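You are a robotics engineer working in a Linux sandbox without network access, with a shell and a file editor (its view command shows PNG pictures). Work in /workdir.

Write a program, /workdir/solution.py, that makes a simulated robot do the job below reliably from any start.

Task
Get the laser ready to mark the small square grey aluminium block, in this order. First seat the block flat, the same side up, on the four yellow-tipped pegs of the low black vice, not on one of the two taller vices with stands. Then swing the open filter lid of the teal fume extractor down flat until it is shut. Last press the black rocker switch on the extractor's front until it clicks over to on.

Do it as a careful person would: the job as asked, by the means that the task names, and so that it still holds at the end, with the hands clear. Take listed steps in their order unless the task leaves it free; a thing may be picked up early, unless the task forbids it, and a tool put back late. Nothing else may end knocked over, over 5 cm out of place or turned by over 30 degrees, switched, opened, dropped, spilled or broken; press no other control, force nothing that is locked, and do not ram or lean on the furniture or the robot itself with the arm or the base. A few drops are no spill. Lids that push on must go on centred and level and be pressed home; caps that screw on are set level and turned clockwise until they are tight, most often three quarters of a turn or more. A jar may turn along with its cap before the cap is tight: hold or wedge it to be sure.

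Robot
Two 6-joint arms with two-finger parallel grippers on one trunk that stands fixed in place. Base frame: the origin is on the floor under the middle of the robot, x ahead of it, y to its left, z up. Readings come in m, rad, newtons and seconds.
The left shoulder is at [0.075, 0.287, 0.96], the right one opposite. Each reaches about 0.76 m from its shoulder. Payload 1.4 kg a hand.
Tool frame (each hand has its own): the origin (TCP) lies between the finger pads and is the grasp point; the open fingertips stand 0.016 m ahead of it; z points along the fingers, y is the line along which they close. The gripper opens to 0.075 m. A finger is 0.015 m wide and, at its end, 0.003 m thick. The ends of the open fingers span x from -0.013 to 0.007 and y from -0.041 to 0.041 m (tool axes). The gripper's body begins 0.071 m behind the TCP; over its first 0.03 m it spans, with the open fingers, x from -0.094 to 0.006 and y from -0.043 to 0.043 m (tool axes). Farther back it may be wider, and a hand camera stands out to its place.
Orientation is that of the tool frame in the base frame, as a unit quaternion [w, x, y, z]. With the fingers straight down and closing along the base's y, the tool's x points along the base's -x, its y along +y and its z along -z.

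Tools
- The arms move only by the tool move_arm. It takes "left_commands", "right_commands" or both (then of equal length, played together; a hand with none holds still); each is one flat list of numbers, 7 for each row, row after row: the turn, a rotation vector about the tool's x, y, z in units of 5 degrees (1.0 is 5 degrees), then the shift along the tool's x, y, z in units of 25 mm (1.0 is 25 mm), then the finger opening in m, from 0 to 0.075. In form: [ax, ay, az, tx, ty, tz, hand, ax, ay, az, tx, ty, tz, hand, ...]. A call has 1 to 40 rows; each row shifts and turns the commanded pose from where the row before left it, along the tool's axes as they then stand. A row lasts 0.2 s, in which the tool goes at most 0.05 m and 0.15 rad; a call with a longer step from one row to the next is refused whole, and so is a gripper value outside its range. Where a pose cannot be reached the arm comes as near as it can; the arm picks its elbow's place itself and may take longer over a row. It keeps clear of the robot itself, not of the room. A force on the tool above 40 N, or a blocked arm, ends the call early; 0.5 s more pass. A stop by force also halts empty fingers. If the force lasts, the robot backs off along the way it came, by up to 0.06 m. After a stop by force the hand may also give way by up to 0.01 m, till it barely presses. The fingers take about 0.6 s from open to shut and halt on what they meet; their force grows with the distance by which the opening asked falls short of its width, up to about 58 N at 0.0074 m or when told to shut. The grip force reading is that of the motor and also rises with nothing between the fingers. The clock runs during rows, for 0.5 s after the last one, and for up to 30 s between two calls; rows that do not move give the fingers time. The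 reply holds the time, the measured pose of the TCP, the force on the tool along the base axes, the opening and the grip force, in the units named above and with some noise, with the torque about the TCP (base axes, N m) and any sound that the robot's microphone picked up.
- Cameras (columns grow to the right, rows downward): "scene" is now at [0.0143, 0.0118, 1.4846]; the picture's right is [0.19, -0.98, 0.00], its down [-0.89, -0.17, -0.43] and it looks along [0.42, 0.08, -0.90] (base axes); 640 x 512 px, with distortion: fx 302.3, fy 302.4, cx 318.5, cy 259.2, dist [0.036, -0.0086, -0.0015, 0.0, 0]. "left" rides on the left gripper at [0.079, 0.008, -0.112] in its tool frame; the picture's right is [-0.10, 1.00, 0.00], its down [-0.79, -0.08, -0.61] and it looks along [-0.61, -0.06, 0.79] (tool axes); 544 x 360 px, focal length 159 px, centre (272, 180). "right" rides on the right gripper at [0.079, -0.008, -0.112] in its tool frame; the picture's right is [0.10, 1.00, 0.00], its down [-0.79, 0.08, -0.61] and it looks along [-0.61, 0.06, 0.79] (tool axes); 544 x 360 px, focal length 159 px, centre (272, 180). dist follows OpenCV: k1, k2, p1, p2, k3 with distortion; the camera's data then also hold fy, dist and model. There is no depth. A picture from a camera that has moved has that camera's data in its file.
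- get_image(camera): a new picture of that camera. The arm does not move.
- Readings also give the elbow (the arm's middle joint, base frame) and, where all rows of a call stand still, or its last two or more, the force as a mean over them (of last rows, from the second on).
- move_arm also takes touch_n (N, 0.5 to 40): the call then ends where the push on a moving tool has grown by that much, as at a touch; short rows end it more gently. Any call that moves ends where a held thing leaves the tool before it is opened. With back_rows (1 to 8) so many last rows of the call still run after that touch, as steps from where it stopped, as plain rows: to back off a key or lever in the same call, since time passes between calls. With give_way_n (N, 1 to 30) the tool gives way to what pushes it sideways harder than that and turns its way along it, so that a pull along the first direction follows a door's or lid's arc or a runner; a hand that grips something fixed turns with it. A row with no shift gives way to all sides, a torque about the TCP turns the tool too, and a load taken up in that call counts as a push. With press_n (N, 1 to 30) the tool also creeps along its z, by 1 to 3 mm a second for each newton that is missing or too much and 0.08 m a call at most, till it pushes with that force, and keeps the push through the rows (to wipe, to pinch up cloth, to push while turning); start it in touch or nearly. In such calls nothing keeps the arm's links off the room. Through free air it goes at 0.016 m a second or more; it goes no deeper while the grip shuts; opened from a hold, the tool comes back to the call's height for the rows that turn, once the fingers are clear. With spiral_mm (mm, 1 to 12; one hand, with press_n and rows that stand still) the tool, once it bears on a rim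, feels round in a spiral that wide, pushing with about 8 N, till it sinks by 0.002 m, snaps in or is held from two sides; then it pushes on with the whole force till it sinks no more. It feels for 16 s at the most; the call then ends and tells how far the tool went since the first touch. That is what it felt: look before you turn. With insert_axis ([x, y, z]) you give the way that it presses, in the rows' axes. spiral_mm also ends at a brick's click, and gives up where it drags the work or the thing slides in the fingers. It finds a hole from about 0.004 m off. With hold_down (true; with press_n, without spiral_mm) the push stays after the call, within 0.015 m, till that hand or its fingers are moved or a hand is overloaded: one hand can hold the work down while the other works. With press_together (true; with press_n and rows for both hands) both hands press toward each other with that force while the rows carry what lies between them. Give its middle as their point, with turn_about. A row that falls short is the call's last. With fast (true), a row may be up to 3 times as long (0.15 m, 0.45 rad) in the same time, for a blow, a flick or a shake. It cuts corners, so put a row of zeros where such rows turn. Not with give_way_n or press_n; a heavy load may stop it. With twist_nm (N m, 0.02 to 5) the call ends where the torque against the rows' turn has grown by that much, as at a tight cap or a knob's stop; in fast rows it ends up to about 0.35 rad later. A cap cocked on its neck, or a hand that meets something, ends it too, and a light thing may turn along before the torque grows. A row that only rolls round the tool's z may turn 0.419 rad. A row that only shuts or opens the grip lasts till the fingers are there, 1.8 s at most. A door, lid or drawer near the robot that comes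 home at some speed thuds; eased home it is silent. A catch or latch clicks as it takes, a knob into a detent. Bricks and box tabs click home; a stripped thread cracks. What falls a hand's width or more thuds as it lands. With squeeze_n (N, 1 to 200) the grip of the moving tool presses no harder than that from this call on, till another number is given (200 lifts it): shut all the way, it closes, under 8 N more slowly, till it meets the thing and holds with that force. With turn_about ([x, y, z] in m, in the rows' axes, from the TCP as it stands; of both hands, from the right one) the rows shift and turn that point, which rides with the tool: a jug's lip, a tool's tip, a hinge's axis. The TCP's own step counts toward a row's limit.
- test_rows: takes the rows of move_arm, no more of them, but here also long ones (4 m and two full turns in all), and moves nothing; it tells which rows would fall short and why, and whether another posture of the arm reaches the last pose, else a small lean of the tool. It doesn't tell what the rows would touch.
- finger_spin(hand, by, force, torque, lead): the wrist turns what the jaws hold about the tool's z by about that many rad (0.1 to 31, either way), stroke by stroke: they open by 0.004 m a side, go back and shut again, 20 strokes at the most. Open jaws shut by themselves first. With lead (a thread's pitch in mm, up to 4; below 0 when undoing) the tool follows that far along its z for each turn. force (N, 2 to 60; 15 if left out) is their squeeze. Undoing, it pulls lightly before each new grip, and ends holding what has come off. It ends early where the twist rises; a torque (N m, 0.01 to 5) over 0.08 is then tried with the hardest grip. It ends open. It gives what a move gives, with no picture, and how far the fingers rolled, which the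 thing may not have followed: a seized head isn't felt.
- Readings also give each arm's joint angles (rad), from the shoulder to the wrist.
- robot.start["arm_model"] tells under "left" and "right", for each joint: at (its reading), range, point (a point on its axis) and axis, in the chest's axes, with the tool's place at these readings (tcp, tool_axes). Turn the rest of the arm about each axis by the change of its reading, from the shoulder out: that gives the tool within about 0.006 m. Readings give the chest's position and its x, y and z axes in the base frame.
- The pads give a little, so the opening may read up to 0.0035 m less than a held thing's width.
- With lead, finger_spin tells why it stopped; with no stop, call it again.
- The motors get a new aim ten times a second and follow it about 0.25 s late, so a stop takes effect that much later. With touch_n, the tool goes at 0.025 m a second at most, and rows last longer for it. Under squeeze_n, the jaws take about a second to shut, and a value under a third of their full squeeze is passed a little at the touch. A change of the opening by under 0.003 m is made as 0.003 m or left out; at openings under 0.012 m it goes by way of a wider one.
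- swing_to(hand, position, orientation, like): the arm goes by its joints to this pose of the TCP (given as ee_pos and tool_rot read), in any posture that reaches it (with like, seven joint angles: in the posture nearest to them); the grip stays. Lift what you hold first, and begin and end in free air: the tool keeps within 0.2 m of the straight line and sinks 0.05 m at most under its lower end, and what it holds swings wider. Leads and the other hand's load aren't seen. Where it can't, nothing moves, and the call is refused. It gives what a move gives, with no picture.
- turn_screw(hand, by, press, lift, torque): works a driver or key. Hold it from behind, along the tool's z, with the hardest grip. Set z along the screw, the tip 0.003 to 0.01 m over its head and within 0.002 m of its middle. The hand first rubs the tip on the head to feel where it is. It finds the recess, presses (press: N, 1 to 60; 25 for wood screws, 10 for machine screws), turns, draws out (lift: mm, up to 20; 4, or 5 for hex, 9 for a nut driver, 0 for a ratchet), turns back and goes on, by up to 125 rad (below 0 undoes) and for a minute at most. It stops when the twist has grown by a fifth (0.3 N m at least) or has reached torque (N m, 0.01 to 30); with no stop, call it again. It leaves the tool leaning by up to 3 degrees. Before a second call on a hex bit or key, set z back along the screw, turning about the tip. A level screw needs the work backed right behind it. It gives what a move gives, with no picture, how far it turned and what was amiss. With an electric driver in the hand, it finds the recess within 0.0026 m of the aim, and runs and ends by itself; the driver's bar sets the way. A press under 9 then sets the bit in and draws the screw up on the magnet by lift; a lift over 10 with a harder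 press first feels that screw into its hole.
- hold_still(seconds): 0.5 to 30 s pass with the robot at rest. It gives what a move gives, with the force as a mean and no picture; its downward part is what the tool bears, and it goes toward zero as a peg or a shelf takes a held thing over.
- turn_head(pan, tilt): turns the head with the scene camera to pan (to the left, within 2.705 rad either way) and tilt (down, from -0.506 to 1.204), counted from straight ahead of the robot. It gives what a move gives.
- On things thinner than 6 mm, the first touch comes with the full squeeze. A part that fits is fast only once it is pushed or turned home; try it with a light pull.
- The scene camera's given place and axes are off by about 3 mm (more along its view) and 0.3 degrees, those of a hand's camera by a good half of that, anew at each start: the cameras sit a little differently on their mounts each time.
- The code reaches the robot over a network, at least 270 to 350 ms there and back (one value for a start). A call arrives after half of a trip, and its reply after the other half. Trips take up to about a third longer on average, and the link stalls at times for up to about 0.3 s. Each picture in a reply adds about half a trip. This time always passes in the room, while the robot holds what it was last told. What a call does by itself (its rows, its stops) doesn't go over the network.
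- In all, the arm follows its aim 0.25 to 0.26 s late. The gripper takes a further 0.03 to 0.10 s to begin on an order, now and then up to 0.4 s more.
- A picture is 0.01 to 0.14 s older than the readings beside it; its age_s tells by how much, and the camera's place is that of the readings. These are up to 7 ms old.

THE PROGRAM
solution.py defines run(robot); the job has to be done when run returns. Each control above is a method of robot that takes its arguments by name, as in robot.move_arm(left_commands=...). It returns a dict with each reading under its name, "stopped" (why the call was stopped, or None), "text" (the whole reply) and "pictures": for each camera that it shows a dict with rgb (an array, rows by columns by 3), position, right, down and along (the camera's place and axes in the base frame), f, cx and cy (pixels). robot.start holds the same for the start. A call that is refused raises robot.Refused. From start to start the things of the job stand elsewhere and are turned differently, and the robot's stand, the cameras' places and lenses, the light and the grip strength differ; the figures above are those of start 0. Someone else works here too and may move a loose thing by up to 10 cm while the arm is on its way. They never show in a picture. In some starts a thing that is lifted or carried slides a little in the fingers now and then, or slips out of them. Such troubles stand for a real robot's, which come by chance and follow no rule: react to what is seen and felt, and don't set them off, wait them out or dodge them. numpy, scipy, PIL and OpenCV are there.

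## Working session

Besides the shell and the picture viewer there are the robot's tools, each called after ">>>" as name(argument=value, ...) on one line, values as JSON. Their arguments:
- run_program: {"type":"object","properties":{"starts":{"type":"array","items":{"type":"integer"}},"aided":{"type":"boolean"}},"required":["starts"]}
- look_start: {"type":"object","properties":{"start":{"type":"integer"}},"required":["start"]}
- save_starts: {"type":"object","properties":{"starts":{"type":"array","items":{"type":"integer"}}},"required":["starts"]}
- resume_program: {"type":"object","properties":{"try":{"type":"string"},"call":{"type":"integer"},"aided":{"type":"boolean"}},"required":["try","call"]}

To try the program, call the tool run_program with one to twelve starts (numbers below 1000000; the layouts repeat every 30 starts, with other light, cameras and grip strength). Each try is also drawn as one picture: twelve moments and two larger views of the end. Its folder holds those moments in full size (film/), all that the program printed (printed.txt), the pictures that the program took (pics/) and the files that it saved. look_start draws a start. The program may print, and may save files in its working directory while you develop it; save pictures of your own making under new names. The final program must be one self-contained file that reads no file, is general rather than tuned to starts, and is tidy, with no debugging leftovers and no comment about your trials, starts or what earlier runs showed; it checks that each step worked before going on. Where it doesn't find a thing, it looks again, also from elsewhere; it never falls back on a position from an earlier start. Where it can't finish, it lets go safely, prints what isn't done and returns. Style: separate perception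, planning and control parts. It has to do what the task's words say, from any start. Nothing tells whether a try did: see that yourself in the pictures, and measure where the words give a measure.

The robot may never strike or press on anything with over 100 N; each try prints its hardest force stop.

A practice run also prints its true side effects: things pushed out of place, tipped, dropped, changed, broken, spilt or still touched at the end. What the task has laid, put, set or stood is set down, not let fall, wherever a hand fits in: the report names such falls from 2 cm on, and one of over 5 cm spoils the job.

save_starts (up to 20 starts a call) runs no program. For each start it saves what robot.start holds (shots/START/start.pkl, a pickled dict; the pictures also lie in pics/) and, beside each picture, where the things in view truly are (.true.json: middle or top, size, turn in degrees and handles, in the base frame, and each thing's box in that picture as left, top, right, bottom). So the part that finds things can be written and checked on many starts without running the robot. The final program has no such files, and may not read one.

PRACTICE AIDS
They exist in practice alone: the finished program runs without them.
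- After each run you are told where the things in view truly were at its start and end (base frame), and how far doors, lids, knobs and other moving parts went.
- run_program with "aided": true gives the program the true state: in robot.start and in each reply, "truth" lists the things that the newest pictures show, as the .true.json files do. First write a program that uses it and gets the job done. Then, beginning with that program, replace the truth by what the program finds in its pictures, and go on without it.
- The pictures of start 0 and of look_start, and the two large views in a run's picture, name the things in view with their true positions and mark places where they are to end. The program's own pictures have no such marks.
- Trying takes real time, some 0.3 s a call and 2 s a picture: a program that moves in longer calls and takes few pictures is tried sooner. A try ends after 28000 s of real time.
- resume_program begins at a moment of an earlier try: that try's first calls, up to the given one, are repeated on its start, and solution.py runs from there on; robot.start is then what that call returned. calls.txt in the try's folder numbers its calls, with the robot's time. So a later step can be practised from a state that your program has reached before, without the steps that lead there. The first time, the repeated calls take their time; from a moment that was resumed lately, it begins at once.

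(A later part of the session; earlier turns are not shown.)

```bash
cd /workdir; cat src/24_scene.py src/30_plan.py
```

```text
# =============================================================================
# Perception: finding the things and keeping track of them
# =============================================================================

# height: of a kind's origin over what it stands on. step, yaws: how it is searched for.
Kind = namedtuple('Kind', 'name edges solids height step yaws least_length')
STATION = Kind('laser station', STATION_EDGES, FURNITURE, 0, 0.035, np.radians(spread(75, 5)), 90)
BLOCK = Kind('aluminium block', BLOCK_EDGES, [Box('block', np.eye(4), BLOCK_HALF)],
             BLOCK_HALF[2], 0.006, np.radians(np.arange(0, 90, 18)), 15)
VICE = Kind('low vice', VICE_EDGES, VICE_SOLIDS, VICE_HEIGHT, 0.008,
            np.radians(np.arange(-90, 90, 22.5)), 20)
EXTRACTOR = Kind('fume extractor', EXTRACTOR_EDGES, EXTRACTOR_SOLIDS, 0, 0.015,
                 np.radians(spread(60, 10)), 20)
WORK_AREA = ((-0.16, 0.16), (-0.6, 0.6))
GOOD_SUPPORT = 0.4
GOOD_QUALITY = 0.5
REACHES = (5, 4, 3, 2, 2)


class Scene:
    """What is known of the room: a placement for each kind of thing found so far."""

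    def __init__(self):
        self.things = {}
        self.lid_angle = LID_WIDE_OPEN

    def knows(self, kind):
        return kind.name in self.things

    def frame(self, kind):
        return self.things[kind.name][1].frame

    def note(self, kind, placement):
        self.things[kind.name] = (kind, placement)

    def forget(self, kind):
        self.things.pop(kind.name, None)

    def solids(self, without=()):
        boxes = [box.placed(placement.frame)
                 for kind, placement in self.things.values() for box in kind.solids]
        if self.knows(EXTRACTOR):
            boxes.append(LID_SOLID.placed(lid_frame(self.frame(EXTRACTOR), self.lid_angle)))
        return [box for box in boxes if box.name not in without]

    def spots(self, kind):
        """Rows of x, y, z and yaw: everywhere that a thing of this kind might stand."""
        if kind is STATION:
            ahead, aside, yaw = grid(np.arange(0.3, 0.85, kind.step), spread(0.55, kind.step),
                                     kind.yaws).T
            return np.c_[ahead * np.cos(yaw) - aside * np.sin(yaw),
                         ahead * np.sin(yaw) + aside * np.cos(yaw), 0 * yaw + DESK_HEIGHT, yaw]
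        station = self.frame(STATION)
        floor = grid(*(np.arange(*limits, kind.step) for limits in WORK_AREA))
        own = [box.name for box in kind.solids]
        points = np.vstack([place(station, np.c_[floor, np.full(len(floor), height)])
                            for height in (0, PLATE_TOP, TILE_TOP)])
        boxes = self.solids(without=own)
        feet = points[:, None] + grid((-0.012, 0.012), (-0.012, 0.012), (-0.002,))
        points = points[(distances(boxes, feet).min(-1).max(-1) < 0)
                        & (distances(boxes, points + (0, 0, 0.012)).min(-1) > 0.008)]
        yaws = np.tile(kind.yaws + yaw_of(station), len(points))
        return np.c_[np.repeat(points + (0, 0, kind.height), len(kind.yaws), 0), yaws]


def surface_likeness(view, kind, frames):
    return view.metal_likeness(BLOCK_TOP, frames) if kind is BLOCK else np.ones(len(frames))


def quality_of(view, kind, frame, match):
    """Between 0 and 1: how well the picture bears out the last thing of a match."""
    quality = match.supports[-1]
    if kind is BLOCK:
        sides = (BLOCK_SIDES @ match.hits[-1] + 0.4) / (BLOCK_SIDES @ match.weights[-1] + 0.5)
        quality = np.sqrt(quality * sides.min() * surface_likeness(view, kind, frame[None])[0])
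    return quality * min(1, match.lengths[-1] / kind.least_length)


def search(view, eye, kind, spots):
    """The likeliest poses of a thing among the given spots, best first."""
    edges = thinned(kind.edges, max(1, len(kind.edges.points) // (300 if kind is STATION else 50)))
    to_camera = inverse(eye)
    frames = to_camera @ upright(*spots.T)
    size = np.ptp(kind.edges.points, axis=0)[:2].mean()
    width = np.clip(0.6 * kind.step * view.focal[0] / np.median(frames[:, 2, 3].clip(0.1)), 2, 9)
    widths = np.round(np.geomspace(width, 1.5, 5), 1)
    wanted = 0.1 * len(edges.points)

    def score(rows, width):
        frames = to_camera @ upright(*rows.T)
        return view.agreement(edges, frames, width, wanted) + surface_likeness(view, kind, frames)

    scatter = np.diag([1, 1, 0, min(2 / size, 1.2 * np.diff(kind.yaws)[0] / kind.step)]) * kind.step / 2
    summits, _ = climb(score, spots, scatter, widths, keep=60)
    distinct = []
    for summit in summits:
        if all(np.linalg.norm(summit[:3] - other[:3]) > kind.step or abs(summit[3] - other[3]) > 0.7
               for other in distinct):
            distinct.append(summit)
    return upright(*vec(*distinct[:5]).T)


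class Survey:
    """The reading of one picture: first where its camera is, then where things are."""

    def __init__(self, scene, view, camera, carried=()):
        self.scene, self.view, self.camera, self.carried = scene, view, camera, list(carried)
        self.errors, self.covariance = np.zeros(len(camera.covariance)), camera.covariance
        self.landmarks = [self._target(kind, placement) for kind, placement in scene.things.values()
                          if kind in (STATION, EXTRACTOR)]
        self.oriented = bool(self.landmarks) and self._orient()

    @property
    def eye(self):
        return self.camera.posed(self.errors)

    def _target(self, kind, placement):
        others = self.scene.solids(without=[box.name for box in kind.solids] + ['lid'])
        own = [box.placed(placement.frame) for box in kind.solids]
        return placement, in_sight(kind.edges, placement.frame, origin(self.eye), own, others + self.carried)

    def _orient(self):
        edges = thinned(joined(*(moved_edges(placement.frame, edges)
                                 for placement, edges in self.landmarks)), 3)
        root = np.linalg.cholesky(self.camera.covariance)

        def score(errors, width):
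            return self.view.agreement(edges, inverse(self.camera.posed(errors)), width, 20)

        summits, _ = climb(score, 1.2 * DRAWS[:, :len(root)] @ root.T, 0.4 * root, (8, 5, 3, 2), 8)
        guesses = [summits[0]] + [np.zeros(6)] * len(self.landmarks)
        match = match_outlines(self.view, self.camera, self.landmarks, guesses, REACHES)
        if np.dot(match.supports, match.lengths) < GOOD_SUPPORT * (sum(match.lengths) + 20):
            self.landmarks = []
            return False
        self.errors, self.covariance = match.errors[0], match.covariances[0]
        return True

    def _fit(self, kind, placement):
        """How well the picture bears a roughly placed thing out, and the match."""
        targets = [target for target in self.landmarks if target[0] is not placement]
        targets.append(self._target(kind, placement))
        guesses = [self.errors] + [np.zeros(6)] * len(targets)
        match = match_outlines(self.view, self.camera, targets, guesses, REACHES)
        seen = inverse(self.camera.posed(match.errors[0])) @ placement.posed(match.errors[-1])
        return quality_of(self.view, kind, seen, match), match

    def confirm(self, kind, placements):
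        """Note the best of these rough placements of a thing, if it is good enough."""
        (quality, match), placement = max(((self._fit(kind, placement), placement)
                                           for placement in placements), key=lambda fit: fit[0][0])
        if quality < GOOD_QUALITY:
            return False
        placement.accept(match.errors[-1], match.covariances[-1])
        self.errors, self.covariance = match.errors[0], match.covariances[0]
        self.scene.note(kind, placement)
        return True

    def track(self, kind):
        """Look for a thing where it was last seen."""
        placement = self.scene.things[kind.name][1]
        placement.loosen(doubt(0.001, 0.0001, 0.05, 1))
        return self.confirm(kind, [placement])

    def find(self, kind):
        """Look for a thing everywhere."""
        frames = search(self.view, self.eye, kind, self.scene.spots(kind))
        return self.confirm(kind, [Placement(frame, doubt(kind.step, 0.0003, 0.05, 4)) for frame in frames])

    def held_block(self, load):
        """The block's pose in the tool's axes, as it may have slid since it was last known
        there. It stays as given if the picture doesn't show it."""
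        camera = Placement(self.camera.mount, doubt(1e-5, 1e-5, 0.001, 0.001))
        block = Placement(load, (0.003, 0.0015, 0.003, *np.radians([1.5, 5, 1.5])))
        root = np.sqrt(block.covariance)

        def seen(errors):
            return inverse(camera.frame) @ block.posed(errors)

        def score(errors, width):
            return (self.view.agreement(BLOCK_EDGES, seen(errors), width, 5)
                    + 0.5 * surface_likeness(self.view, BLOCK, seen(errors))
                    - 0.01 * np.sum((errors / root.diagonal()) ** 2, 1))

        summits, _ = climb(score, 1.8 * DRAWS[:, :6] @ root, 0.4 * root, (4, 3, 2, 1.5))
        match = match_outlines(self.view, camera, [(block, BLOCK_EDGES)],
                               [np.zeros(6), summits[0]], (4, 3, 2, 2))
        quality = quality_of(self.view, BLOCK, seen(match.errors[-1]), match)
        return block.posed(match.errors[-1]) if quality > GOOD_QUALITY else load

    def close(self):
        """Keep what the picture has taught about its camera."""
        self.camera.accept(self.errors, self.covariance)


# =============================================================================
# Planning: poses and paths that keep clear of the room
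# =============================================================================

GRIP_POINT = vec(0, 0, 0.008)
GRIP_RISE = 0.0045
RELEASE_OPENING = 0.056
APPROACH = 0.045
SEAT_SLOPE = 0.5
PART_MARGINS = dict(zip(PART_NAMES, (0.008, 0.008, 0.006, 0.005, 0.004, 0.003, 0, 0)))
DICE = np.random.default_rng(1)


def pointing(yaw, pitch, roll=0):
    """Tool axes with the fingers leaning ahead from straight down by pitch; all in rad."""
    pitch = np.asarray(pitch, float)
    lean = pose(turn=np.stack([0 * pitch, np.pi - pitch, 0 * pitch], -1))
    return upright(0, 0, 0, yaw) @ lean @ upright(0, 0, 0, roll)


def aimed(axes, point, tool_point):
    """The tool pose with these axes that brings a point of the tool to a point of the room."""
    return pose(point) @ axes @ pose(-np.asarray(tool_point))


class Space:
    """The room as one arm meets it."""

    def __init__(self, kinematics, boxes, heading, other_arm, opening, load):
        self.kinematics, self.heading, self.opening, self.load = kinematics, heading, opening, load
        self.boxes = boxes + TRUNK
        self.other_centres, self.other_radii = map(np.concatenate, zip(*other_arm.values()))

    def opened(self, opening):
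        """The same for an empty hand with this opening."""
        space = copy(self)
        space.opening, space.load = opening, None
        return space

    def gaps(self, joints):
        """How much room each ball of the arm has; the balls make the last axis."""
        parts = self.kinematics.parts(joints, self.opening)
        centres = np.concatenate([centres for centres, _ in parts.values()], -2)
        radii = np.concatenate([radii + PART_MARGINS[name] for name, (_, radii) in parts.items()])
        if self.load is not None:
            corners = place(self.load, grid(*np.outer(BLOCK_HALF - 0.003, (-1, 0, 1))))
            centres = np.concatenate([centres, place(self.kinematics.tool(np.nan_to_num(joints)), corners)], -2)
            radii = np.r_[radii, np.full(len(corners), 0.003)]
        nearest = distances(self.boxes, centres).min(-1)
        for centre, radius in zip(self.other_centres[:26], self.other_radii):
            nearest = np.minimum(nearest, np.linalg.norm(centres - centre, axis=-1) - radius - 0.03)
        shoulder = origin(self.kinematics.mount)
        own_base = np.linalg.norm(centres - shoulder, axis=-1) - 0.06
        own_base[..., :4] = 1
        return np.minimum(nearest, own_base) - radii

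    def room(self, joints):
        """The least gap; negative also where the joints can't go."""
        return np.where(self.kinematics.slack(joints) > 0.02, self.gaps(joints).min(-1), -1)

    def cramp(self, tools):
        """A cost for each pose that grows as the arm nears things or its joints' stops."""
        joints = self.kinematics.solve(tools)
        slack = self.kinematics.slack(joints)
        costs = np.full(slack.shape, np.inf)
        able = slack > 0.05
        if able.any():
            space = self.opened(self.opening[able]) if np.ndim(self.opening) else self
            gaps = space.gaps(joints[able])
            costs[able] = np.exp(-gaps.clip(-0.1) / 0.004).sum(-1) + 3 * np.exp(-slack[able] / 0.08)
        return costs

    def route(self, start, goal, margin):
        """Joint angles to pass through, ending with the goal; None if no way is found."""
        ends = vec(start, goal)
        room_at_ends = self.room(ends) - 0.002

        def length(*stops):
            return np.linalg.norm(np.diff(stops, axis=0) * (1, 1, 1, 0.6, 0.6, 0.3), axis=1).sum()

        def free(first, second):
            steps = np.linspace(first, second, 2 + int(length(first, second) / 0.03))
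            away = np.abs(steps[:, None] - ends).max(-1)
            return np.all(self.room(steps) >= np.minimum(margin, (room_at_ends + 0.06 * away).min(1)))

        if free(start, goal):
            return [goal]
        for scatter in (0.1, 0.2, 0.4, 0.8):
            vias = DICE.normal(start + DICE.random((400, 1)) * (goal - start), scatter)
            vias = sorted(vias[self.room(vias) >= margin], key=lambda via: length(start, via, goal))[:50]
            pairs = product([via for via in vias if free(start, via)],
                            [via for via in vias if free(via, goal)])
            for first, second in sorted(pairs, key=lambda pair: length(start, *pair, goal))[:40]:
                if free(first, second):
                    return [first, goal] if first is second else [first, second, goal]
        return None


def resting_poses(space, joints, eye, sights):
    """Roomy poses, best first, in which the arm doesn't hide the sights from the eye."""
    swing, reach, height, pitch = grid(np.radians(spread(130, 10)), (0.14, 0.18, 0.23, 0.28),
                                       (1.0, 1.06, 1.12), np.radians([0, 25])).T
    shoulder = origin(space.kinematics.mount)
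    points = np.c_[shoulder[0] + reach * np.cos(swing), shoulder[1] + reach * np.sin(swing), height]
    tools = pose(points) @ pointing(swing, pitch)
    angles = space.kinematics.solve(tools)
    roomy = (space.room(angles) > 0.04) & (space.kinematics.slack(angles) > 0.15)
    tools, angles = tools[roomy], angles[roomy]
    centres, radii = (np.concatenate(column, axis) for column, axis in zip(
        zip(*space.kinematics.parts(angles, FULL_OPENING).values()), (-2, 0)))
    rays = (sights - eye) / np.linalg.norm(sights - eye, axis=1, keepdims=True)
    off_ray = np.linalg.norm(np.cross((centres - eye)[:, :, None], rays), axis=-1)
    hidden = (off_ray < radii[:, None] + 0.015).any(1).mean(1)
    return tools[np.argsort(8 * hidden + np.linalg.norm(angles - joints, axis=1) / 3)]


def viewpoints(space, point, distance):
    """Roomy poses from which the hand's camera sees a point past the fingertips; each
    differs from those before it."""
    turn, pitch, further = grid(np.radians(spread(75, 15)), np.radians([15, 25, 35, 45, 55]),
                                (0, 0.03, 0.06)).T
    sight = np.outer(distance + further, (0.45, 0, 1))
    tools = aimed(pointing(space.heading + turn, pitch), point, sight)
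    room = space.room(space.kinematics.solve(tools))
    costs = turn ** 2 + 2 * (pitch - 0.6) ** 2 + 5 * further + 40 * (0.04 - room).clip(0)
    costs[room < 0.015] = np.inf
    while np.isfinite(costs.min()):
        best = costs.argmin()
        yield tools[best]
        costs[(np.abs(turn - turn[best]) < 0.4) & (np.abs(pitch - pitch[best]) < 0.25)] = np.inf


def grip_pose(yaw, pitch, setback=0, aside=0):
    """The tool in the block's frame, by so much short of its middle and to the left of it."""
    return (upright(0, 0, 0, yaw) @ upright(-setback, aside, GRIP_RISE, 0) @ pointing(0, pitch)
            @ pose(-GRIP_POINT))


def backed_off(tools, distance, slope):
    """Tool poses drawn up and back from where they point; slope counts from the vertical."""
    slope = np.asarray(slope)[..., None]
    back = np.cross((0, 0, 1), tools[..., :3, 1])
    return shifted(tools, distance * (back * np.sin(slope) + vec(0, 0, 1) * np.cos(slope)))


def cramp_on_way(space, tools, slope):
    """The cost of some tool poses together with that of the way in."""
    return sum(space.cramp(backed_off(tools, distance, slope)) for distance in (0, 0.02, APPROACH))


# tool: its pose in the block's frame. slope: of the way in and out.
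Grip = namedtuple('Grip', 'cost tool opening slope')


def best_grip(space, block, seat):
    """How to take the block so that there is room both where it lies and at its seat."""
    pitches = np.radians(np.arange(10, 71, 5))
    sides = np.arange(4)[:, None] * np.pi / 2
    at_seat = cramp_on_way(space.opened(RELEASE_OPENING), seat @ grip_pose(sides, pitches), SEAT_SLOPE)
    at_seat = at_seat.min(0).clip(0, 1000)
    low, high = vec((-np.pi, pitches[0], 0, -0.008, 0.05, 0.2),
                    (np.pi, pitches[-1], 0.015, 0.008, 0.066, 1.25))

    def merit(rows, _):
        yaw, pitch, setback, aside, opening, slope = rows.clip(low, high).T
        tools = grip_pose(yaw, pitch, setback, aside)
        pads = PAD_POINTS + vec(1, -1)[:, None, None, None] * np.outer(opening, (0, 0.5, 0))[:, None]
        play = distances(BLOCK.solids, place(tools, pads)).min((-2, -1))
        askew = wrapped(yaw, np.pi / 2)
        sideways = wrapped(yaw + yaw_of(block) - space.heading)
        return -(cramp_on_way(space.opened(opening), block @ tools, slope) + np.interp(pitch, pitches, at_seat)
                 + 6 * np.exp(-play / 0.003).sum(0) + 25 * askew ** 2 + 2 * (setback / 0.015) ** 2
                 + (aside / 0.01) ** 2 + 2 * (pitch - 0.5) ** 2 + sideways ** 2 + (slope - 0.4) ** 2)

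    candidates = grid(wrapped(np.add.outer(sides, (-0.2, 0, 0.2)).ravel()), pitches, (0, 0.013),
                      (-0.005, 0, 0.005), (0.056,), (0.4, 1.0))
    summits, merits = climb(merit, candidates, np.diag([0.06, 0.05, 0.003, 0.002, 0.003, 0.15]), range(6), 10)
    yaw, pitch, setback, aside, opening, slope = summits[0].clip(low, high)
    return Grip(-merits[0], grip_pose(yaw, pitch, setback, aside), opening, slope)


def aligned(frame, like):
    """A square thing's frame, turned by quarter turns to lie nearest to another."""
    return frame @ turned('z', 90 * round((yaw_of(like) - yaw_of(frame)) / (np.pi / 2)))


def squared_up(load):
    """The block's pose in the tool's axes once the closing fingers have centred it."""
    across = max(np.vstack([load[:3, :2].T, -load[:3, :2].T]), key=lambda axis: axis[1])
    return pose(origin(load) * (1, 0, 1), np.cross(across, (0, 1, 0))) @ pose(-origin(load)) @ load
```

```bash
cd /workdir; cat src/40_control.py src/45_crew.py src/50_block.py src/90_run.py; cat devhook.py
```

```text
# =============================================================================
# Control: the arms and the cameras
# =============================================================================

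class Link:
    """The connection to the robot, with its newest readings."""

    def __init__(self, robot):
        self.robot, self.readings = robot, robot.start

    def call(self, tool, **arguments):
        reply = getattr(self.robot, tool)(**arguments)
        if 'left_ee_pos' in reply:
            self.readings = reply
        return reply


class Arm:
    """One arm. Its methods speak of where the tool truly is, as far as that is known."""

    def __init__(self, link, hand):
        self.link, self.hand = link, hand
        self.as_read = Kinematics(hand, link.readings)
        self.model = Kinematics(hand, link.readings)
        self.camera = HandCamera(self.model, self.joints)
        self.aim = self.reading
        self.opening = float(np.clip(self.width, 0, FULL_OPENING))
        self.load = None
        self.resting = False

    @property
    def joints(self):
        return np.delete(vec(*self.link.readings[self.hand + '_joint angles']), 2)

    @property
    def reading(self):
        w, x, y, z = self.link.readings[self.hand + '_tool_rot']
        return pose(self.link.readings[self.hand + '_ee_pos'], Rotation.from_quat([x, y, z, w]).as_rotvec())

    @property
    def width(self):
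        return self.link.readings[self.hand + '_opening']

    @property
    def tool(self):
        return self.model.tool(self.joints)

    def parts(self):
        return self.model.parts(self.joints, self.width)

    def joints_for(self, tool):
        joints = self.model.solve(tool)
        if np.any(self.model.slack(joints) < 0):
            raise Trouble('the %s arm cannot reach the pose that is needed' % self.hand)
        return joints

    def play(self, aims, **options):
        """Send the commanded pose through these poses, one a row. False if it was stopped."""
        for first in range(0, len(aims), 40):
            rows = []
            for aim in aims[first:first + 40]:
                rows += [*(turn_between(self.aim, aim) / np.radians(5)),
                         *(origin(inverse(self.aim) @ aim) / 0.025), self.opening]
                self.aim = aim
            commands = {self.hand + '_commands': [float(value) for value in rows]}
            if self.link.call('move_arm', **commands, **options)['stopped']:
                self.aim = self.reading
                return False
        return True

    def glide(self, joints, step=0.025, **options):
        """Send the motors' aim through these joint angles, at most step metres a row."""
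        aims = [self.aim]
        for aim in self.as_read.tool(vec(*joints)):
            aims += list(line_between(aims[-1], aim, step, 5 * step))
        return self.play(aims[1:], **options)

    def follow(self, route, step=0.025):
        """Go along a route through free air, with a short halt at each corner."""
        stops, dense = [self.joints, *route], []
        for start, end in zip(stops, stops[1:]):
            probes = self.model.tool(np.linspace(start, end, 9))
            travel = np.sum([gap_between(*pair) for pair in zip(probes, probes[1:])], 0)
            dense += [*np.linspace(start, end, 2 + int(max(travel[0], travel[1] / 5) / step * 1.15))[1:], end]
        went = self.glide(dense, step)
        miss, turn = gap_between(self.tool, self.model.tool(route[-1]))
        return went and miss < 0.02 and turn < 0.1

    def lag(self):
        """By how much each joint's aim lies beyond its reading."""
        return np.nan_to_num(self.as_read.solve(self.aim) - self.joints).clip(-0.03, 0.03)

    def slide_to(self, tool, step=0.01, lead=0):
        """Go straight to a pose; lead is added to the joints' aim to make up for their lag.
        Gives the distance by which the tool has missed the pose."""
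        self.glide(self.joints_for(line_between(self.tool, tool, step, 5 * step)) + lead, 2 * step)
        return gap_between(self.tool, tool)[0]

    def settle(self, tool, within=0.0015, tries=2):
        """Nudge the aim until the tool, which trails it, has come to a pose nearby."""
        goal = self.joints_for(tool)
        for _ in range(tries):
            miss, turn = gap_between(self.tool, tool)
            if miss < within and turn < 12 * within:
                break
            self.glide([goal + self.lag()])
        return gap_between(self.tool, tool)[0]

    def grip(self, opening):
        self.opening = opening
        self.play([self.aim] * 3)


class Eyes:
    """Takes pictures and has them read."""

    BALL_SKIN = vec(*(way / np.linalg.norm(way) for way in grid(*[(-1, 0, 1)] * 3) if way.any()))

    def __init__(self, link, arms, scene):
        self.link, self.arms, self.scene = link, arms, scene
        self.head_place = vec(*link.readings['pictures']['scene']['position'])
        self.station_pan = None

    def view(self, camera):
        view = View(self.link.call('get_image', camera=camera)['pictures'][camera])
        for arm in self.arms:
            own = arm.hand == camera
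            for name, (centres, radii) in arm.as_read.parts(arm.joints, arm.width).items():
                if not (own and name == 'camera'):
                    skin = centres[:, None] + self.BALL_SKIN * (radii[:, None, None] + (0.001 if own else 0.01))
                    view.blank(place(inverse(view.frame), skin.reshape(-1, 3)))
        return view

    def from_head(self, pan, tilt):
        self.link.call('turn_head', pan=float(np.clip(pan, -2.7, 2.7)), tilt=float(np.clip(tilt, -0.5, 1.2)))
        view = self.view('scene')
        return Survey(self.scene, view, Placement(view.frame, doubt(0.003, 0.004, 0.3, 0.3)))

    def from_hand(self, arm):
        view = self.view(arm.hand)
        arm.camera.move_to(arm.joints, inverse(arm.reading) @ view.frame)
        carried = [box.placed(arm.tool @ arm.load) for box in BLOCK.solids if arm.load is not None]
        return Survey(self.scene, view, arm.camera, carried)


HEAD_TILT = 0.9
HEAD_SWEEP = ((0, 0), (0.45, -0.1), (-0.45, -0.1), (0, 0.2), (1.0, 0), (-1.0, 0))


class Crew:
    """Arms, eyes and what is known of the room, working together."""

    def __init__(self, robot):
        self.link = Link(robot)
        self.scene = Scene()
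        self.arms = [Arm(self.link, hand) for hand in ('left', 'right')]
        self.eyes = Eyes(self.link, self.arms, self.scene)

    def other(self, arm):
        return self.arms[arm is self.arms[0]]

    def space(self, arm, *without):
        return Space(arm.model, self.scene.solids(without), yaw_of(self.scene.frame(STATION)),
                     self.other(arm).parts(), max(arm.opening, arm.width), arm.load)

    def travel(self, arm, tool, margin):
        """Go to a pose through free air. False if there is no way."""
        goal = arm.model.solve(tool)
        route = arm.model.slack(goal) > 0 and self.space(arm).route(arm.joints, goal, margin)
        if not route:
            return False
        arm.resting = False
        if not arm.follow(route):
            raise Trouble('the %s arm met something on its way' % arm.hand)
        return True

    def rest(self, *arms):
        """Draw arms back to where they neither touch nor hide anything."""
        sights = place(self.scene.frame(STATION),
                       grid((-0.15, -0.05, 0.05), np.arange(-0.42, 0.35, 0.04), (0.02,)))
        for arm in (arm for arm in arms if not arm.resting):
            tools = resting_poses(self.space(arm), arm.joints, self.eyes.head_place, sights)
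            if not any(self.travel(arm, tool, 0.03) for tool in tools[:6]):
                raise Trouble('there is no free way back for the %s arm' % arm.hand)
            arm.resting = True

    def head_surveys(self):
        """Readings of the head's picture: toward the station first, then all round."""
        pan = self.link.readings['head pan, tilt'][0]
        if self.eyes.station_pan is not None:
            pan = self.eyes.station_pan
        for more_pan, more_tilt in HEAD_SWEEP:
            yield self.eyes.from_head(pan + more_pan, HEAD_TILT + more_tilt)

    def find_station(self):
        self.scene.forget(STATION)
        if not any(survey.find(STATION) for survey in self.head_surveys()):
            raise Trouble('the laser station is nowhere to be seen')
        frame = self.scene.frame(STATION)
        self.scene.note(STATION, Placement(frame, doubt(1e-4, 1e-4, 0.01, 0.01)))
        self.eyes.station_pan = np.arctan2(frame[1, 3] - 0.1, frame[0, 3])

    def scan(self, *kinds):
        """Look round with the head, the arms out of the way. Gives the things not found."""
        self.rest(*self.arms)
        for survey in self.head_surveys():
            kinds = [kind for kind in kinds if not (survey.oriented and survey.find(kind))]
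            if not kinds:
                break
        return kinds

    def get_bearings(self):
        self.find_station()
        self.rest(*self.arms)
        self.find_station()
        for kind in self.scan(EXTRACTOR, VICE):
            raise Trouble('could not find the ' + kind.name)

    def look(self, arm, *kinds):
        """Take a picture with the hand. True if it shows all of these things."""
        survey = self.eyes.from_hand(arm)
        found = all([survey.track(kind) or survey.oriented and survey.find(kind) for kind in kinds])
        if arm.load is not None:
            arm.load = survey.held_block(arm.load)
        survey.close()
        return found

    def inspect(self, arm, point, *kinds, distance=0.1, tries=3):
        """Look at a point from one side after another until these things are seen."""
        tools = viewpoints(self.space(arm), point, distance)
        return any(self.travel(arm, tool, 0.025) and self.look(arm, *kinds)
                   for tool in islice(tools, tries))


# =============================================================================
# Step 1: the block
# =============================================================================

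def seat_of(scene):
    return scene.frame(VICE) @ pose((0, 0, BLOCK_HALF[2]))


def lies_at(block, wanted, within, degrees):
    distance, angle = gap_between(aligned(block, wanted), wanted)
    return distance < within and angle < np.radians(degrees)


def holds_block(arm):
    return abs(arm.width - 2 * BLOCK_HALF[0]) < 0.004


def plan_grip(crew, arm):
    return best_grip(crew.space(arm, 'block'), crew.scene.frame(BLOCK), seat_of(crew.scene))


def find_block(crew):
    """Get a close look at the block, wherever it now lies. Gives the arm that suits it."""
    scene = crew.scene
    for _ in range(5):
        if scene.knows(BLOCK) or not crew.scan(BLOCK):
            expected = scene.frame(BLOCK)
            arm = min(crew.arms, key=lambda arm: plan_grip(crew, arm).cost)
            crew.rest(crew.other(arm))
            if not crew.inspect(arm, origin(expected), BLOCK):
                scene.forget(BLOCK)
            elif lies_at(scene.frame(BLOCK), expected, 0.015, 46):
                return arm
    raise Trouble('could not find the aluminium block')


def close_in(crew, arm, grip):
    """Bring the open fingers round the block, by sight. False if it isn't where it was."""
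    planned = crew.scene.frame(BLOCK)

    def sighted_tool():
        if crew.look(arm, BLOCK) and lies_at(crew.scene.frame(BLOCK), planned, 0.008, 10):
            return aligned(crew.scene.frame(BLOCK), planned) @ grip.tool

    tool = sighted_tool()
    if tool is None:
        return False
    arm.slide_to(backed_off(tool, 0.021, grip.slope), 0.006)
    arm.settle(backed_off(tool, 0.021, grip.slope))
    tool = sighted_tool()
    if tool is None:
        return False
    arm.settle(backed_off(tool, 0.021, grip.slope), 0.001, 3)
    if arm.slide_to(tool, 0.004, arm.lag()) > 0.005:
        # A fingertip stands on the rim of a narrow gap: feel for the gap to either side.
        for aside in (-0.003, 0.003, 0):
            arm.glide([arm.joints_for(tool @ pose((0, aside, 0)))] * 2, 0.002)
    return arm.settle(tool) < 0.005 and sighted_tool() is not None


def pick_up(crew, arm):
    """True if the block is in the hand and lifted."""
    grip = plan_grip(crew, arm)
    hover = backed_off(crew.scene.frame(BLOCK) @ grip.tool, APPROACH, grip.slope)
    arm.opening = grip.opening
    if grip.cost > 100 or not crew.travel(arm, hover, 0.012):
        crew.scene.forget(BLOCK)
        return False
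    if close_in(crew, arm, grip):
        arm.grip(0)
        if holds_block(arm):
            arm.load = squared_up(inverse(arm.tool) @ crew.scene.frame(BLOCK))
            crew.scene.forget(BLOCK)
        else:
            arm.grip(grip.opening)
    arm.slide_to(hover)
    return arm.load is not None


def lower_block(crew, arm):
    """Lower the block from above the vice, by sight. True if it then rests on the pegs."""
    for height in (0.005, -0.003):
        crew.look(arm, VICE)
        seat = aligned(seat_of(crew.scene), arm.tool @ arm.load)
        if not (holds_block(arm) and lies_at(arm.tool @ arm.load, seat, 0.03, 10)):
            return False
        tool = shifted(seat, (0, 0, height)) @ inverse(arm.load)
        arm.slide_to(tool, 0.004, arm.lag())
        if height > 0:
            arm.settle(tool)
    crew.look(arm, VICE)
    return holds_block(arm) and lies_at(arm.tool @ arm.load, seat_of(crew.scene), 0.005, 6)


def put_down(crew, arm):
    """Set the block on the pegs and let go, unless it gets lost on the way."""
    for _ in range(4):
        if not holds_block(arm):
            arm.load, arm.opening = None, RELEASE_OPENING
            return
        tools = seat_of(crew.scene) @ upright(0, 0, 0, np.arange(4) * np.pi / 2) @ inverse(arm.load)
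        tool = tools[cramp_on_way(crew.space(arm).opened(RELEASE_OPENING), tools, SEAT_SLOPE).argmin()]
        if not crew.travel(arm, shifted(tool, (0, 0, 0.016)), 0.012):
            break
        if lower_block(crew, arm):
            crew.scene.note(BLOCK, Placement(arm.tool @ arm.load, doubt(0.002, 0.002, 2, 2)))
            arm.grip(RELEASE_OPENING)
            arm.load = None
            arm.slide_to(backed_off(arm.tool, APPROACH, SEAT_SLOPE))
            return
    raise Trouble('the block could not be brought onto the pegs')


def seat_block(crew):
    for _ in range(8):
        arm = find_block(crew)
        if lies_at(crew.scene.frame(BLOCK), seat_of(crew.scene), 0.004, 8):
            return
        if pick_up(crew, arm):
            put_down(crew, arm)
    raise Trouble('the block could not be seated')


def run(robot):
    crew = Crew(robot)
    try:
        crew.get_bearings()
        seat_block(crew)
        crew.rest(*crew.arms)
    except Trouble as trouble:
        print('Not done:', trouble)
"""Development-only logging around the solution."""
import numpy as np, pickle, time, cv2, os, traceback, re, sys
np.set_printoptions(precision=4, suppress=True, linewidth=220)
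def install(G):
    g=type('g',(),G); L=dict(n=0,log=[],job=None,truth={},surveys=[])
    mm=lambda v:np.round(np.asarray(v)*1000,1); dg=lambda v:np.round(np.degrees(v),1)
    def wrap(cls,name,after=None,before=None):
        f=getattr(cls,name,None)
        if f is None: return
        def w(self,*a,**k):
            if before: before(self,*a,**k)
            r=f(self,*a,**k)
            if after: after(self,r,*a,**k)
            return r
        setattr(cls,name,w)
    def note_truth(r):
        for t in r.get('truth') or []: L['truth'][t['name']]=t
    def call(self,r,tool,**k):
        L['n']+=1; note_truth(r)
        L['log'].append(dict(r,tool=tool,args=k))
        snd=[l for l in re.split(r'\n|(?<=[.])\s',r['text']) if re.search('sound|click|thud|heard|microphone',l,re.I)]
        if r.get('stopped') or snd: print('   !!',L['n'],tool,r.get('stopped'),snd)
    wrap(G['Link'],'call',call)
    def play(self,r,aims,**k):
        D=np.linalg.inv(aims[-1])@self.reading; T=self.tool
        print(' %3d %s rows %d tool %s lag %s %s F %s w %.1f/%.0fN'%(L['n'],self.hand[0],len(aims),mm(T[:3,3]),mm(self.reading[:3,3]-aims[-1][:3,3]),dg(G['turn_between'](aims[-1],self.reading)),self.link.readings[self.hand+'_ft_force'],self.width*1000,self.link.readings[self.hand+'_finger_force']))
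    wrap(G['Arm'],'play',play)
    wrap(G['Arm'],'settle',lambda s,r,tool,*a,**k:print('     settled',mm(s.tool[:3,3]-tool[:3,3]),dg(G['turn_between'](tool,s.tool))))
    mo=G['match_outlines']
    def match(view,camera,targets,guesses,reaches):
        M=mo(view,camera,targets,guesses,reaches); L['match']=M
        C=np.linalg.inv(camera.posed(M.errors[0]))
        view.dbg=getattr(view,'dbg',{})
        for (p,e),er,su in zip(targets,M.errors[1:],M.supports): view.dbg[id(p)]=(e,C@p.posed(er),su)
        return M
    G['match_outlines']=match
    def sinit(self,r,scene,view,camera,*a):
        M=L.get('match'); view.id=str(L['n']); view.cam='scene' if any(view.distortion) else 'hand'; L['surveys'].append(view)
        if scene.knows(G['STATION']):
            sh=self.eye[:3,3]-camera.frame[:3,3]
            if hasattr(camera,'kinematics'): sh=(self.eye@np.linalg.inv(camera.mount))[:3,3]-(camera.frame@np.linalg.inv(camera.mount))[:3,3]
            print(' %3d PIC %s oriented %s sup %s len %s corr %s %s'%(L['n'],view.cam,self.oriented,np.round(M.supports,2),np.round(M.lengths),mm(sh),dg(G['turn_between'](camera.frame,self.eye))))
    wrap(G['Survey'],'__init__',sinit)
    names={'aluminium block':'aluminium block','low vice':'flat peg vice pegs','fume extractor':'extractor switch','laser station':'white backing tile'}
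    def fit(self,r,kind,placement):
        q,M=r; F=placement.posed(M.errors[-1]); L.setdefault('fits',[]).append((q,M.supports[-1],M.lengths[-1],F,placement))
    wrap(G['Survey'],'_fit',fit)
    def confirm(self,r,kind,placements,*a,**k):
        fits=sorted(L.pop('fits'),key=lambda f:-f[0]); q,su,ln,F,_=fits[0]; t=L['truth'].get(names.get(kind.name)); e=''
        for f in fits[1:]: self.view.dbg.pop(id(f[4]),None)
        if t:
            d=F[:2,3]-np.array(t.get('pivot',t.get('centre',t.get('top'))))[:2]
            if kind.name=='laser station': L['off']=d
            e='| off %s'%mm(d-L.get('off',0)*(kind.name!='laser station'))+(' yaw %.1f'%((np.degrees(G['yaw_of'](F))-t['yaw']+45)%90-45) if 'yaw' in t else '')
        print('       %s %s q %.2f sup %.2f len %.0f at %s yaw %.1f tilt %.1f %s %s'%('ok ' if r else 'NO ',kind.name,q,su,ln,mm(F[:3,3]),np.degrees(G['yaw_of'](F)),np.degrees(np.arccos(min(1,F[2,2]))),e,'next %s'%np.round([f[0] for f in fits[1:3]],2) if fits[1:] else ''))
    wrap(G['Survey'],'confirm',confirm)
    for cls in [c for c in G.values() if isinstance(c,type) and c.__name__ in('Job','Crew','BlockStep','LidStep','SwitchStep')]:
        for name,f in list(vars(cls).items()):
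            if callable(f) and not name.startswith('_') and name not in('other','space','seat','head_surveys','plan_grip','travel','look','rest'):
                wrap(cls,name,lambda s,r,*a,_n=name,**k:print('<-',_n,r if isinstance(r,(bool,float,np.floating,np.bool_,str)) else '') if r is not None else None,lambda s,*a,_n=name,**k:print('->',_n,'cpu %.1f'%time.process_time()))
    def wrapf(name):
        f=G.get(name)
        if f is None: return
        def w(*a,**k):
            print('->',name,'cpu %.1f'%time.process_time()); r=f(*a,**k)
            if r is not None: print('<-',name,r if isinstance(r,(bool,float,np.floating,np.bool_,str)) else getattr(r,'hand',''))
            return r
        G[name]=w
    for n in 'seat_block find_block close_in lower_block pick_up put_down is_seated shut_lid switch_on push_lid lid_is_shut press_rocker'.split(): wrapf(n)
    bg=G['best_grip']
    def best_grip(*a,**k):
        r=bg(*a,**k); print('     grip cost %.1f pitch %.0f op %.0f slope %.0f'%(r.cost,np.degrees(np.arccos(-r.tool[2,2])),r.opening*1000,np.degrees(r.slope))); return r
    G['best_grip']=best_grip
    qo=G['quality_of']
    def quality_of(*a,**k):
        L['q']=qo(*a,**k); return L['q']
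    G['quality_of']=quality_of
    def held(self,r,load):
        M=L['match']; e=M.errors[-1]; t=L['truth'].get('aluminium block'); x=''
        if r is not load:
            B=self.eye@np.linalg.inv(self.camera.mount)@r; x='at %s tilt %.1f'%(mm(B[:3,3]),np.degrees(np.arccos(min(1,B[2,2]))))
            if t: x+=' | off %s'%mm(B[:3,3]-np.array(t['centre'])-np.r_[L.get('off',[0,0]),0])
        print('       held q %.2f sup %.2f len %.0f slid %s %s sd %s %s'%(L['q'],M.supports[-1],M.lengths[-1],mm(e[:3]),dg(e[3:]),mm(np.sqrt(M.covariances[-1].diagonal()))[[0,2,4]],x))
    wrap(G['Survey'],'held_block',held)
    wrap(G['Space'],'route',lambda s,r,a,b,m:print('     route',None if r is None else len(r),'room',mm(s.room(np.array([a,b])))))
    run=G['run']
    def logged(robot):
        L['log'].append(robot.start); note_truth(robot.start)
        try: run(robot)
        except Exception: traceback.print_exc(file=sys.stdout)
        finally:
            print('END cpu %.1f'%time.process_time())
            pickle.dump(L['log'],open('log.pkl','wb'))
            pickle.dump([(v.id,v.cam,v.clear,[(tuple(e),F,s) for e,F,s in getattr(v,'dbg',{}).values()]) for v in L['surveys']],open('fits.pkl','wb'))
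    return logged
```

```bash
cd /workdir; cat runs/010_start1/printed.txt | cut -c1-200; ls runs
```

```text
-> get_bearings cpu 0.4
-> find_station cpu 0.4
       ok  laser station q 0.78 sup 0.78 len 141 at [547.4 153.7 750. ] yaw -0.2 tilt 0.0  next [0.39 0.38]
     route 2 room [47.9 66.4]
   3 l rows 18 tool [ 323.2  394.4 1058.9] lag [ 0.4 -0.9 -1. ] [ 0.2  0.5 -0.1] F [1.0, -0.2, 2.1] w 74.9/0N
     route 1 room [65.7 66.4]
   4 r rows 8 tool [ 334.  -250.3 1059.8] lag [-1.4  0.8 -0.3] [0.1 0.6 0. ] F [2.6, 1.5, 3.0] w 74.9/0N
-> find_station cpu 2.3
       ok  laser station q 0.86 sup 0.86 len 371 at [548.4 154.6 750. ] yaw -0.3 tilt 0.0  next [0.46 0.42]
-> scan cpu 3.7
   8 PIC scene oriented True sup [0.85] len [371.] corr [-0.1  0.1  4.2] [ 0.4  0.  -0. ]
       ok  fume extractor q 0.94 sup 0.94 len 35 at [ 585.3 -164.7  750. ] yaw -4.7 tilt 0.0 | off [ 6.3 -1.7] next [0.33 0.22]
       ok  low vice q 0.92 sup 0.92 len 34 at [475.9 222.6 838. ] yaw -0.2 tilt 0.0 | off [ 5.9 -1.4] yaw -0.2 next [0.75 0.71]
<- scan 
-> seat_block cpu 4.7
-> find_block cpu 4.7
-> scan cpu 4.7
  10 PIC scene oriented True sup [0.86 0.93] len [365.  31.] corr [-0.1  0.1  4.2] [ 0.4  0.  -0. ]
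       ok  aluminium block q 0.68 sup 0.76 len 21 at [456.1 333.  760. ] yaw 89.6 tilt 0.0 | off [ 7.1 -1. ] yaw -2.4 next [0.67 0.44]
<- scan 
     grip cost 10.3 pitch 40 op 55 slope 12
     grip cost 239.7 pitch 70 op 55 slope 28
-> inspect cpu 6.9
     route 1 room [66.4 43.2]
  11 l rows 14 tool [416.  334.7 864.5] lag [-1.2  1.7  1.8] [-0.2 -0.  -0.5] F [1.0, 0.2, 3.3] w 74.9/0N
  12 PIC hand oriented True sup [0.73 0.7 ] len [242.  25.] corr [  6.7  -2.1 -13.6] [ 3.7 -1.7 -1.7]
       ok  aluminium block q 0.83 sup 0.86 len 45 at [455.9 332.8 760. ] yaw 91.4 tilt 0.0 | off [ 6.9 -1.2] yaw -0.6 
<- inspect True
<- find_block left
-> pick_up cpu 7.1
     grip cost 10.6 pitch 41 op 53 slope 11
     route 1 room [32.3 14.9]
  13 l rows 3 tool [435.6 337.5 813.2] lag [-5.7  1.  -1.3] [0.5 0.4 0.1] F [-3.2, 1.4, 1.3] w 53.0/0N
-> close_in cpu 8.0
  14 PIC hand oriented True sup [0.73 0.58] len [169.  13.] corr [0.6 0.3 0.9] [-0.2 -0.  -0.2]
       ok  aluminium block q 0.87 sup 0.89 len 49 at [455.9 332.7 760.1] yaw 91.6 tilt 0.0 | off [ 6.9 -1.3] yaw -0.4 
  15 l rows 5 tool [442.6 336.1 791. ] lag [-3.7 -0.8 -0.3] [-0.   0.3  0.2] F [-2.4, 1.0, 0.8] w 53.0/0N
  16 l rows 1 tool [447.8 337.3 791.8] lag [-1.7 -0.5  0.7] [0.  0.1 0.3] F [-3.5, -0.5, 2.0] w 53.0/0N
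  17 l rows 1 tool [447.7 337.7 791.8] lag [-0.2 -0.1  1.4] [-0.   0.1  0. ] F [-1.7, 0.4, 1.4] w 53.0/0N
     settled [1.4 0.8 0.6] [-0.1 -0.1 -0.3]
  18 PIC hand oriented True sup [0.72 0.77] len [142.  30.] corr [ 1.2 -0.8  0.5] [-0.  -0.1  0.2]
       ok  aluminium block q 0.94 sup 0.95 len 53 at [455.8 333.1 760.1] yaw 91.8 tilt 0.0 | off [ 6.8 -0.9] yaw -0.2 
  19 l rows 1 tool [449.4 336.8 792.4] lag [ 2.5 -0.5  2.4] [-0.1 -0.3  0. ] F [1.0, 0.6, 2.7] w 53.0/0N
  20 l rows 1 tool [444.7 337.6 789.5] lag [ 1.2 -0.4  0.7] [-0.1 -0.3 -0. ] F [-1.6, -2.1, -0.3] w 53.0/0N
  21 l rows 1 tool [444.1 336.4 789.5] lag [-1.  -0.4 -1.1] [-0.1  0.2 -0.1] F [-1.7, -1.4, -2.1] w 53.0/0N
     settled [-2.2 -0.9 -1.7] [0.1 0.4 0. ]
  22 l rows 5 tool [450.8 339.2 773.6] lag [-1.6  0.4  1.2] [-0.3  0.3 -0.1] F [-5.0, -1.1, 5.2] w 53.0/0N
  23 l rows 1 tool [451.1 339.  771.1] lag [0.  2.5 3. ] [-0.5 -0.  -0. ] F [1.5, -0.6, 0.8] w 53.0/0N
  24 l rows 1 tool [451.2 337.6 771.1] lag [0.3 2.3 3.3] [-0.5 -0.2  0.1] F [-1.8, 0.8, 2.1] w 53.0/0N
     settled [0.8 0.1 0.5] [-0.1 -0.2  0.2]
  25 PIC hand oriented True sup [0.61 0.81] len [121.  21.] corr [0.4 0.6 0.3] [-0.   0.2 -0. ]
       ok  aluminium block q 0.83 sup 0.92 len 44 at [456.1 333.  760.1] yaw 91.8 tilt 0.0 | off [ 7.1 -1. ] yaw -0.2 
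<- close_in True
  26 l rows 3 tool [452.3 337.5 771.6] lag [0.6 1.6 2.8] [-0.4 -0.2  0.1] F [-2.1, -0.1, 2.3] w 39.4/59N
  27 l rows 5 tool [439.6 336.6 809.9] lag [-1.7 -0.4 -4.9] [-0.4  0.9 -0.3] F [2.5, 1.5, -4.0] w 39.0/59N
<- pick_up True
-> put_down cpu 8.7
     route 2 room [18.2 16. ]
  28 l rows 11 tool [469.3 223.5 872.8] lag [-3.   1.2 -3.4] [-0.2  0.7  0.1] F [-5.4, 1.9, -0.9] w 39.0/59N
-> lower_block cpu 9.1
  29 PIC hand oriented True sup [0.77 0.72] len [165.  27.] corr [-2.   1.3 -2.3] [ 0.6 -0.3  0.2]
       ok  low vice q 0.61 sup 0.61 len 76 at [475.9 222.4 838. ] yaw -0.2 tilt 0.0 | off [ 5.9 -1.6] yaw -0.2 
       held q 0.85 sup 0.90 len 37 slid [0.  1.  2.8] [ 0.1 -1.4  0.2] sd [ 0.8  1.3 16.7] at [472.5 225.8 856.8] tilt 0.3 | off [ 5.5 -1.2 -0.2]
  30 l rows 2 tool [466.6 224.  864.5] lag [-6.4  3.2 -4.6] [-0.2  1.4  0.3] F [-3.3, 1.5, -0.6] w 39.0/58N
  31 l rows 1 tool [469.9 220.7 866.6] lag [-7.4  2.7 -5.5] [-0.3  1.7  0.2] F [-2.5, 1.9, -0.8] w 39.0/59N
     settled [-0.8 -0.7 -0.2] [-0.   0.2 -0.1]
  32 PIC hand oriented True sup [0.77 0.73] len [153.  28.] corr [0.8 0.1 0.5] [-0.   0.1 -0.2]
       ok  low vice q 0.72 sup 0.72 len 66 at [476.1 222.2 837.9] yaw 0.1 tilt 0.0 | off [ 6.1 -1.8] yaw 0.1 
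       held q 0.71 sup 0.85 len 38 slid [ 0.5  0.1 -0.1] [-0.   0.5  0. ] sd [ 0.8  1.3 16.1] at [475.3 221.9 853. ] tilt 0.7 | off [ 6.3 -1.1  0. ]
  33 l rows 3 tool [476.5 218.5 863.9] lag [-2.3  0.7 -0.7] [ 0.3  0.8 -0. ] F [-3.4, 1.9, 0.9] w 39.0/59N
  34 PIC hand oriented True sup [0.74 0.73] len [143.  28.] corr [ 0.6  0.6 -0.2] [ 0.1 -0.  -0. ]
       ok  low vice q 0.75 sup 0.75 len 74 at [476.4 222.2 837.8] yaw 0.3 tilt 0.0 | off [ 6.4 -1.8] yaw 0.3 
       held q 0.71 sup 0.84 len 38 slid [ 0.2 -0.5  1. ] [-0.2 -0.5  0.1] sd [ 0.9  1.4 15. ] at [482.5 219.4 849. ] tilt 1.4 | off [ 6.5 -0.6 -0. ]
<- lower_block False
     route 1 room [ 0.7 11.6]
  35 l rows 2 tool [464.4 222.4 866. ] lag [ -6.2   0.7 -12.9] [-0.2  1.9  0.5] F [4.5, -0.9, -4.3] w 39.0/59N
-> lower_block cpu 9.9
  36 PIC hand oriented True sup [0.77 0.72] len [173.  26.] corr [-0.8 -0.8 -0.3] [ 0.  -0.2 -0. ]
       ok  low vice q 0.84 sup 0.84 len 49 at [476.1 222.3 837.8] yaw 0.0 tilt 0.0 | off [ 6.1 -1.7] yaw 0.0 
       held q 0.80 sup 0.92 len 38 slid [-1.7  0.4 -1.7] [ 0.  -0.   0.1] sd [ 0.8  1.3 17.4] at [468.6 222.7 853. ] tilt 1.9 | off [ 5.6 -0.3  0. ]
  37 l rows 2 tool [471.2 220.9 871.5] lag [-5.5  0.6 -7.2] [-0.1  1.8  0.3] F [-1.6, 0.6, -2.2] w 39.0/60N
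  38 l rows 1 tool [474.3 219.7 872. ] lag [-2.8 -1.  -0.7] [ 0.3  0.7 -0. ] F [4.1, -0.9, 1.1] w 39.0/59N
  39 l rows 1 tool [471.6 221.7 866. ] lag [-1.8 -0.8  0.4] [ 0.3  0.4 -0.2] F [-2.8, -0.1, 0.4] w 39.0/58N
     settled [0.9 0.3 0.7] [ 0.  -0.3 -0.2]
  40 PIC hand oriented True sup [0.77 0.73] len [148.  27.] corr [ 0.6 -0.9  0.2] [-0.1 -0.1  0.1]
       ok  low vice q 0.72 sup 0.72 len 70 at [476.8 222.3 837.7] yaw -0.1 tilt 0.1 | off [ 6.8 -1.7] yaw -0.1 
       held q 0.76 sup 0.87 len 38 slid [ 1.3 -0.   0.3] [-0.1  0.1  0. ] sd [ 0.8  1.3 16.1] at [476.7 221.6 852.6] tilt 0.3 | off [ 5.7 -0.4  0.6]
  41 l rows 2 tool [474.4 221.5 861.9] lag [ 0.5 -0.7  4.4] [ 0.2 -0.2 -0.4] F [-1.1, -1.1, 3.1] w 39.0/59N
  42 PIC hand oriented True sup [0.73 0.73] len [144.  28.] corr [ 0.4 -0.2  0.5] [-0.  -0.   0.1]
       ok  low vice q 0.72 sup 0.72 len 62 at [477.  222.3 837.6] yaw 0.1 tilt 0.1 | off [ 7.  -1.7] yaw 0.1 
       held q 0.73 sup 0.82 len 38 slid [-0.3  0.1  1. ] [-0.  -0.2 -0.1] sd [ 0.9  1.4 16.3] at [480.4 222.3 848.4] tilt 0.8 | off [ 7.4 -0.7  0.4]
<- lower_block True
  43 l rows 3 tool [474.5 221.8 861.3] lag [ 0.4 -0.5  3.1] [ 0.3 -0.1 -0.3] F [-1.2, -0.2, 1.6] w 56.2/0N
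  44 l rows 5 tool [454.3 221.9 898.4] lag [ 1.5  0.1 -3. ] [0.1 0.2 0.3] F [2.9, -0.6, -0.8] w 56.2/0N
-> find_block cpu 10.7
     grip cost 1.0 pitch 45 op 66 slope 24
     grip cost 78.7 pitch 70 op 66 slope 57
-> inspect cpu 12.5
     route 1 room [11.3 45.8]
  45 l rows 4 tool [445.1 231.8 950.4] lag [ 2.1 -0.6 -0.7] [-0.3 -0.3 -0.4] F [4.4, -0.8, -0.9] w 56.2/0N
  46 PIC hand oriented True sup [0.84 0.71] len [238.  24.] corr [-0.7  1.1 -1.5] [ 0.   0.1 -0. ]
       ok  aluminium block q 0.63 sup 0.75 len 56 at [480.3 221.8 847.5] yaw 89.8 tilt 0.8 | off [ 7.3 -1.2] yaw -1.2 
<- inspect True
<- find_block left
     route 1 room [45.8 59.6]
  47 l rows 11 tool [323.9 395.3 995.8] lag [ 0.7 -0.4 -4.5] [0.1 0.5 0.5] F [0.1, -0.6, -2.1] w 56.2/0N
END cpu 12.8
002_start1
004_start0
005_start0
006_start15
007_start0
008_start0
009_start1
010_start1
```

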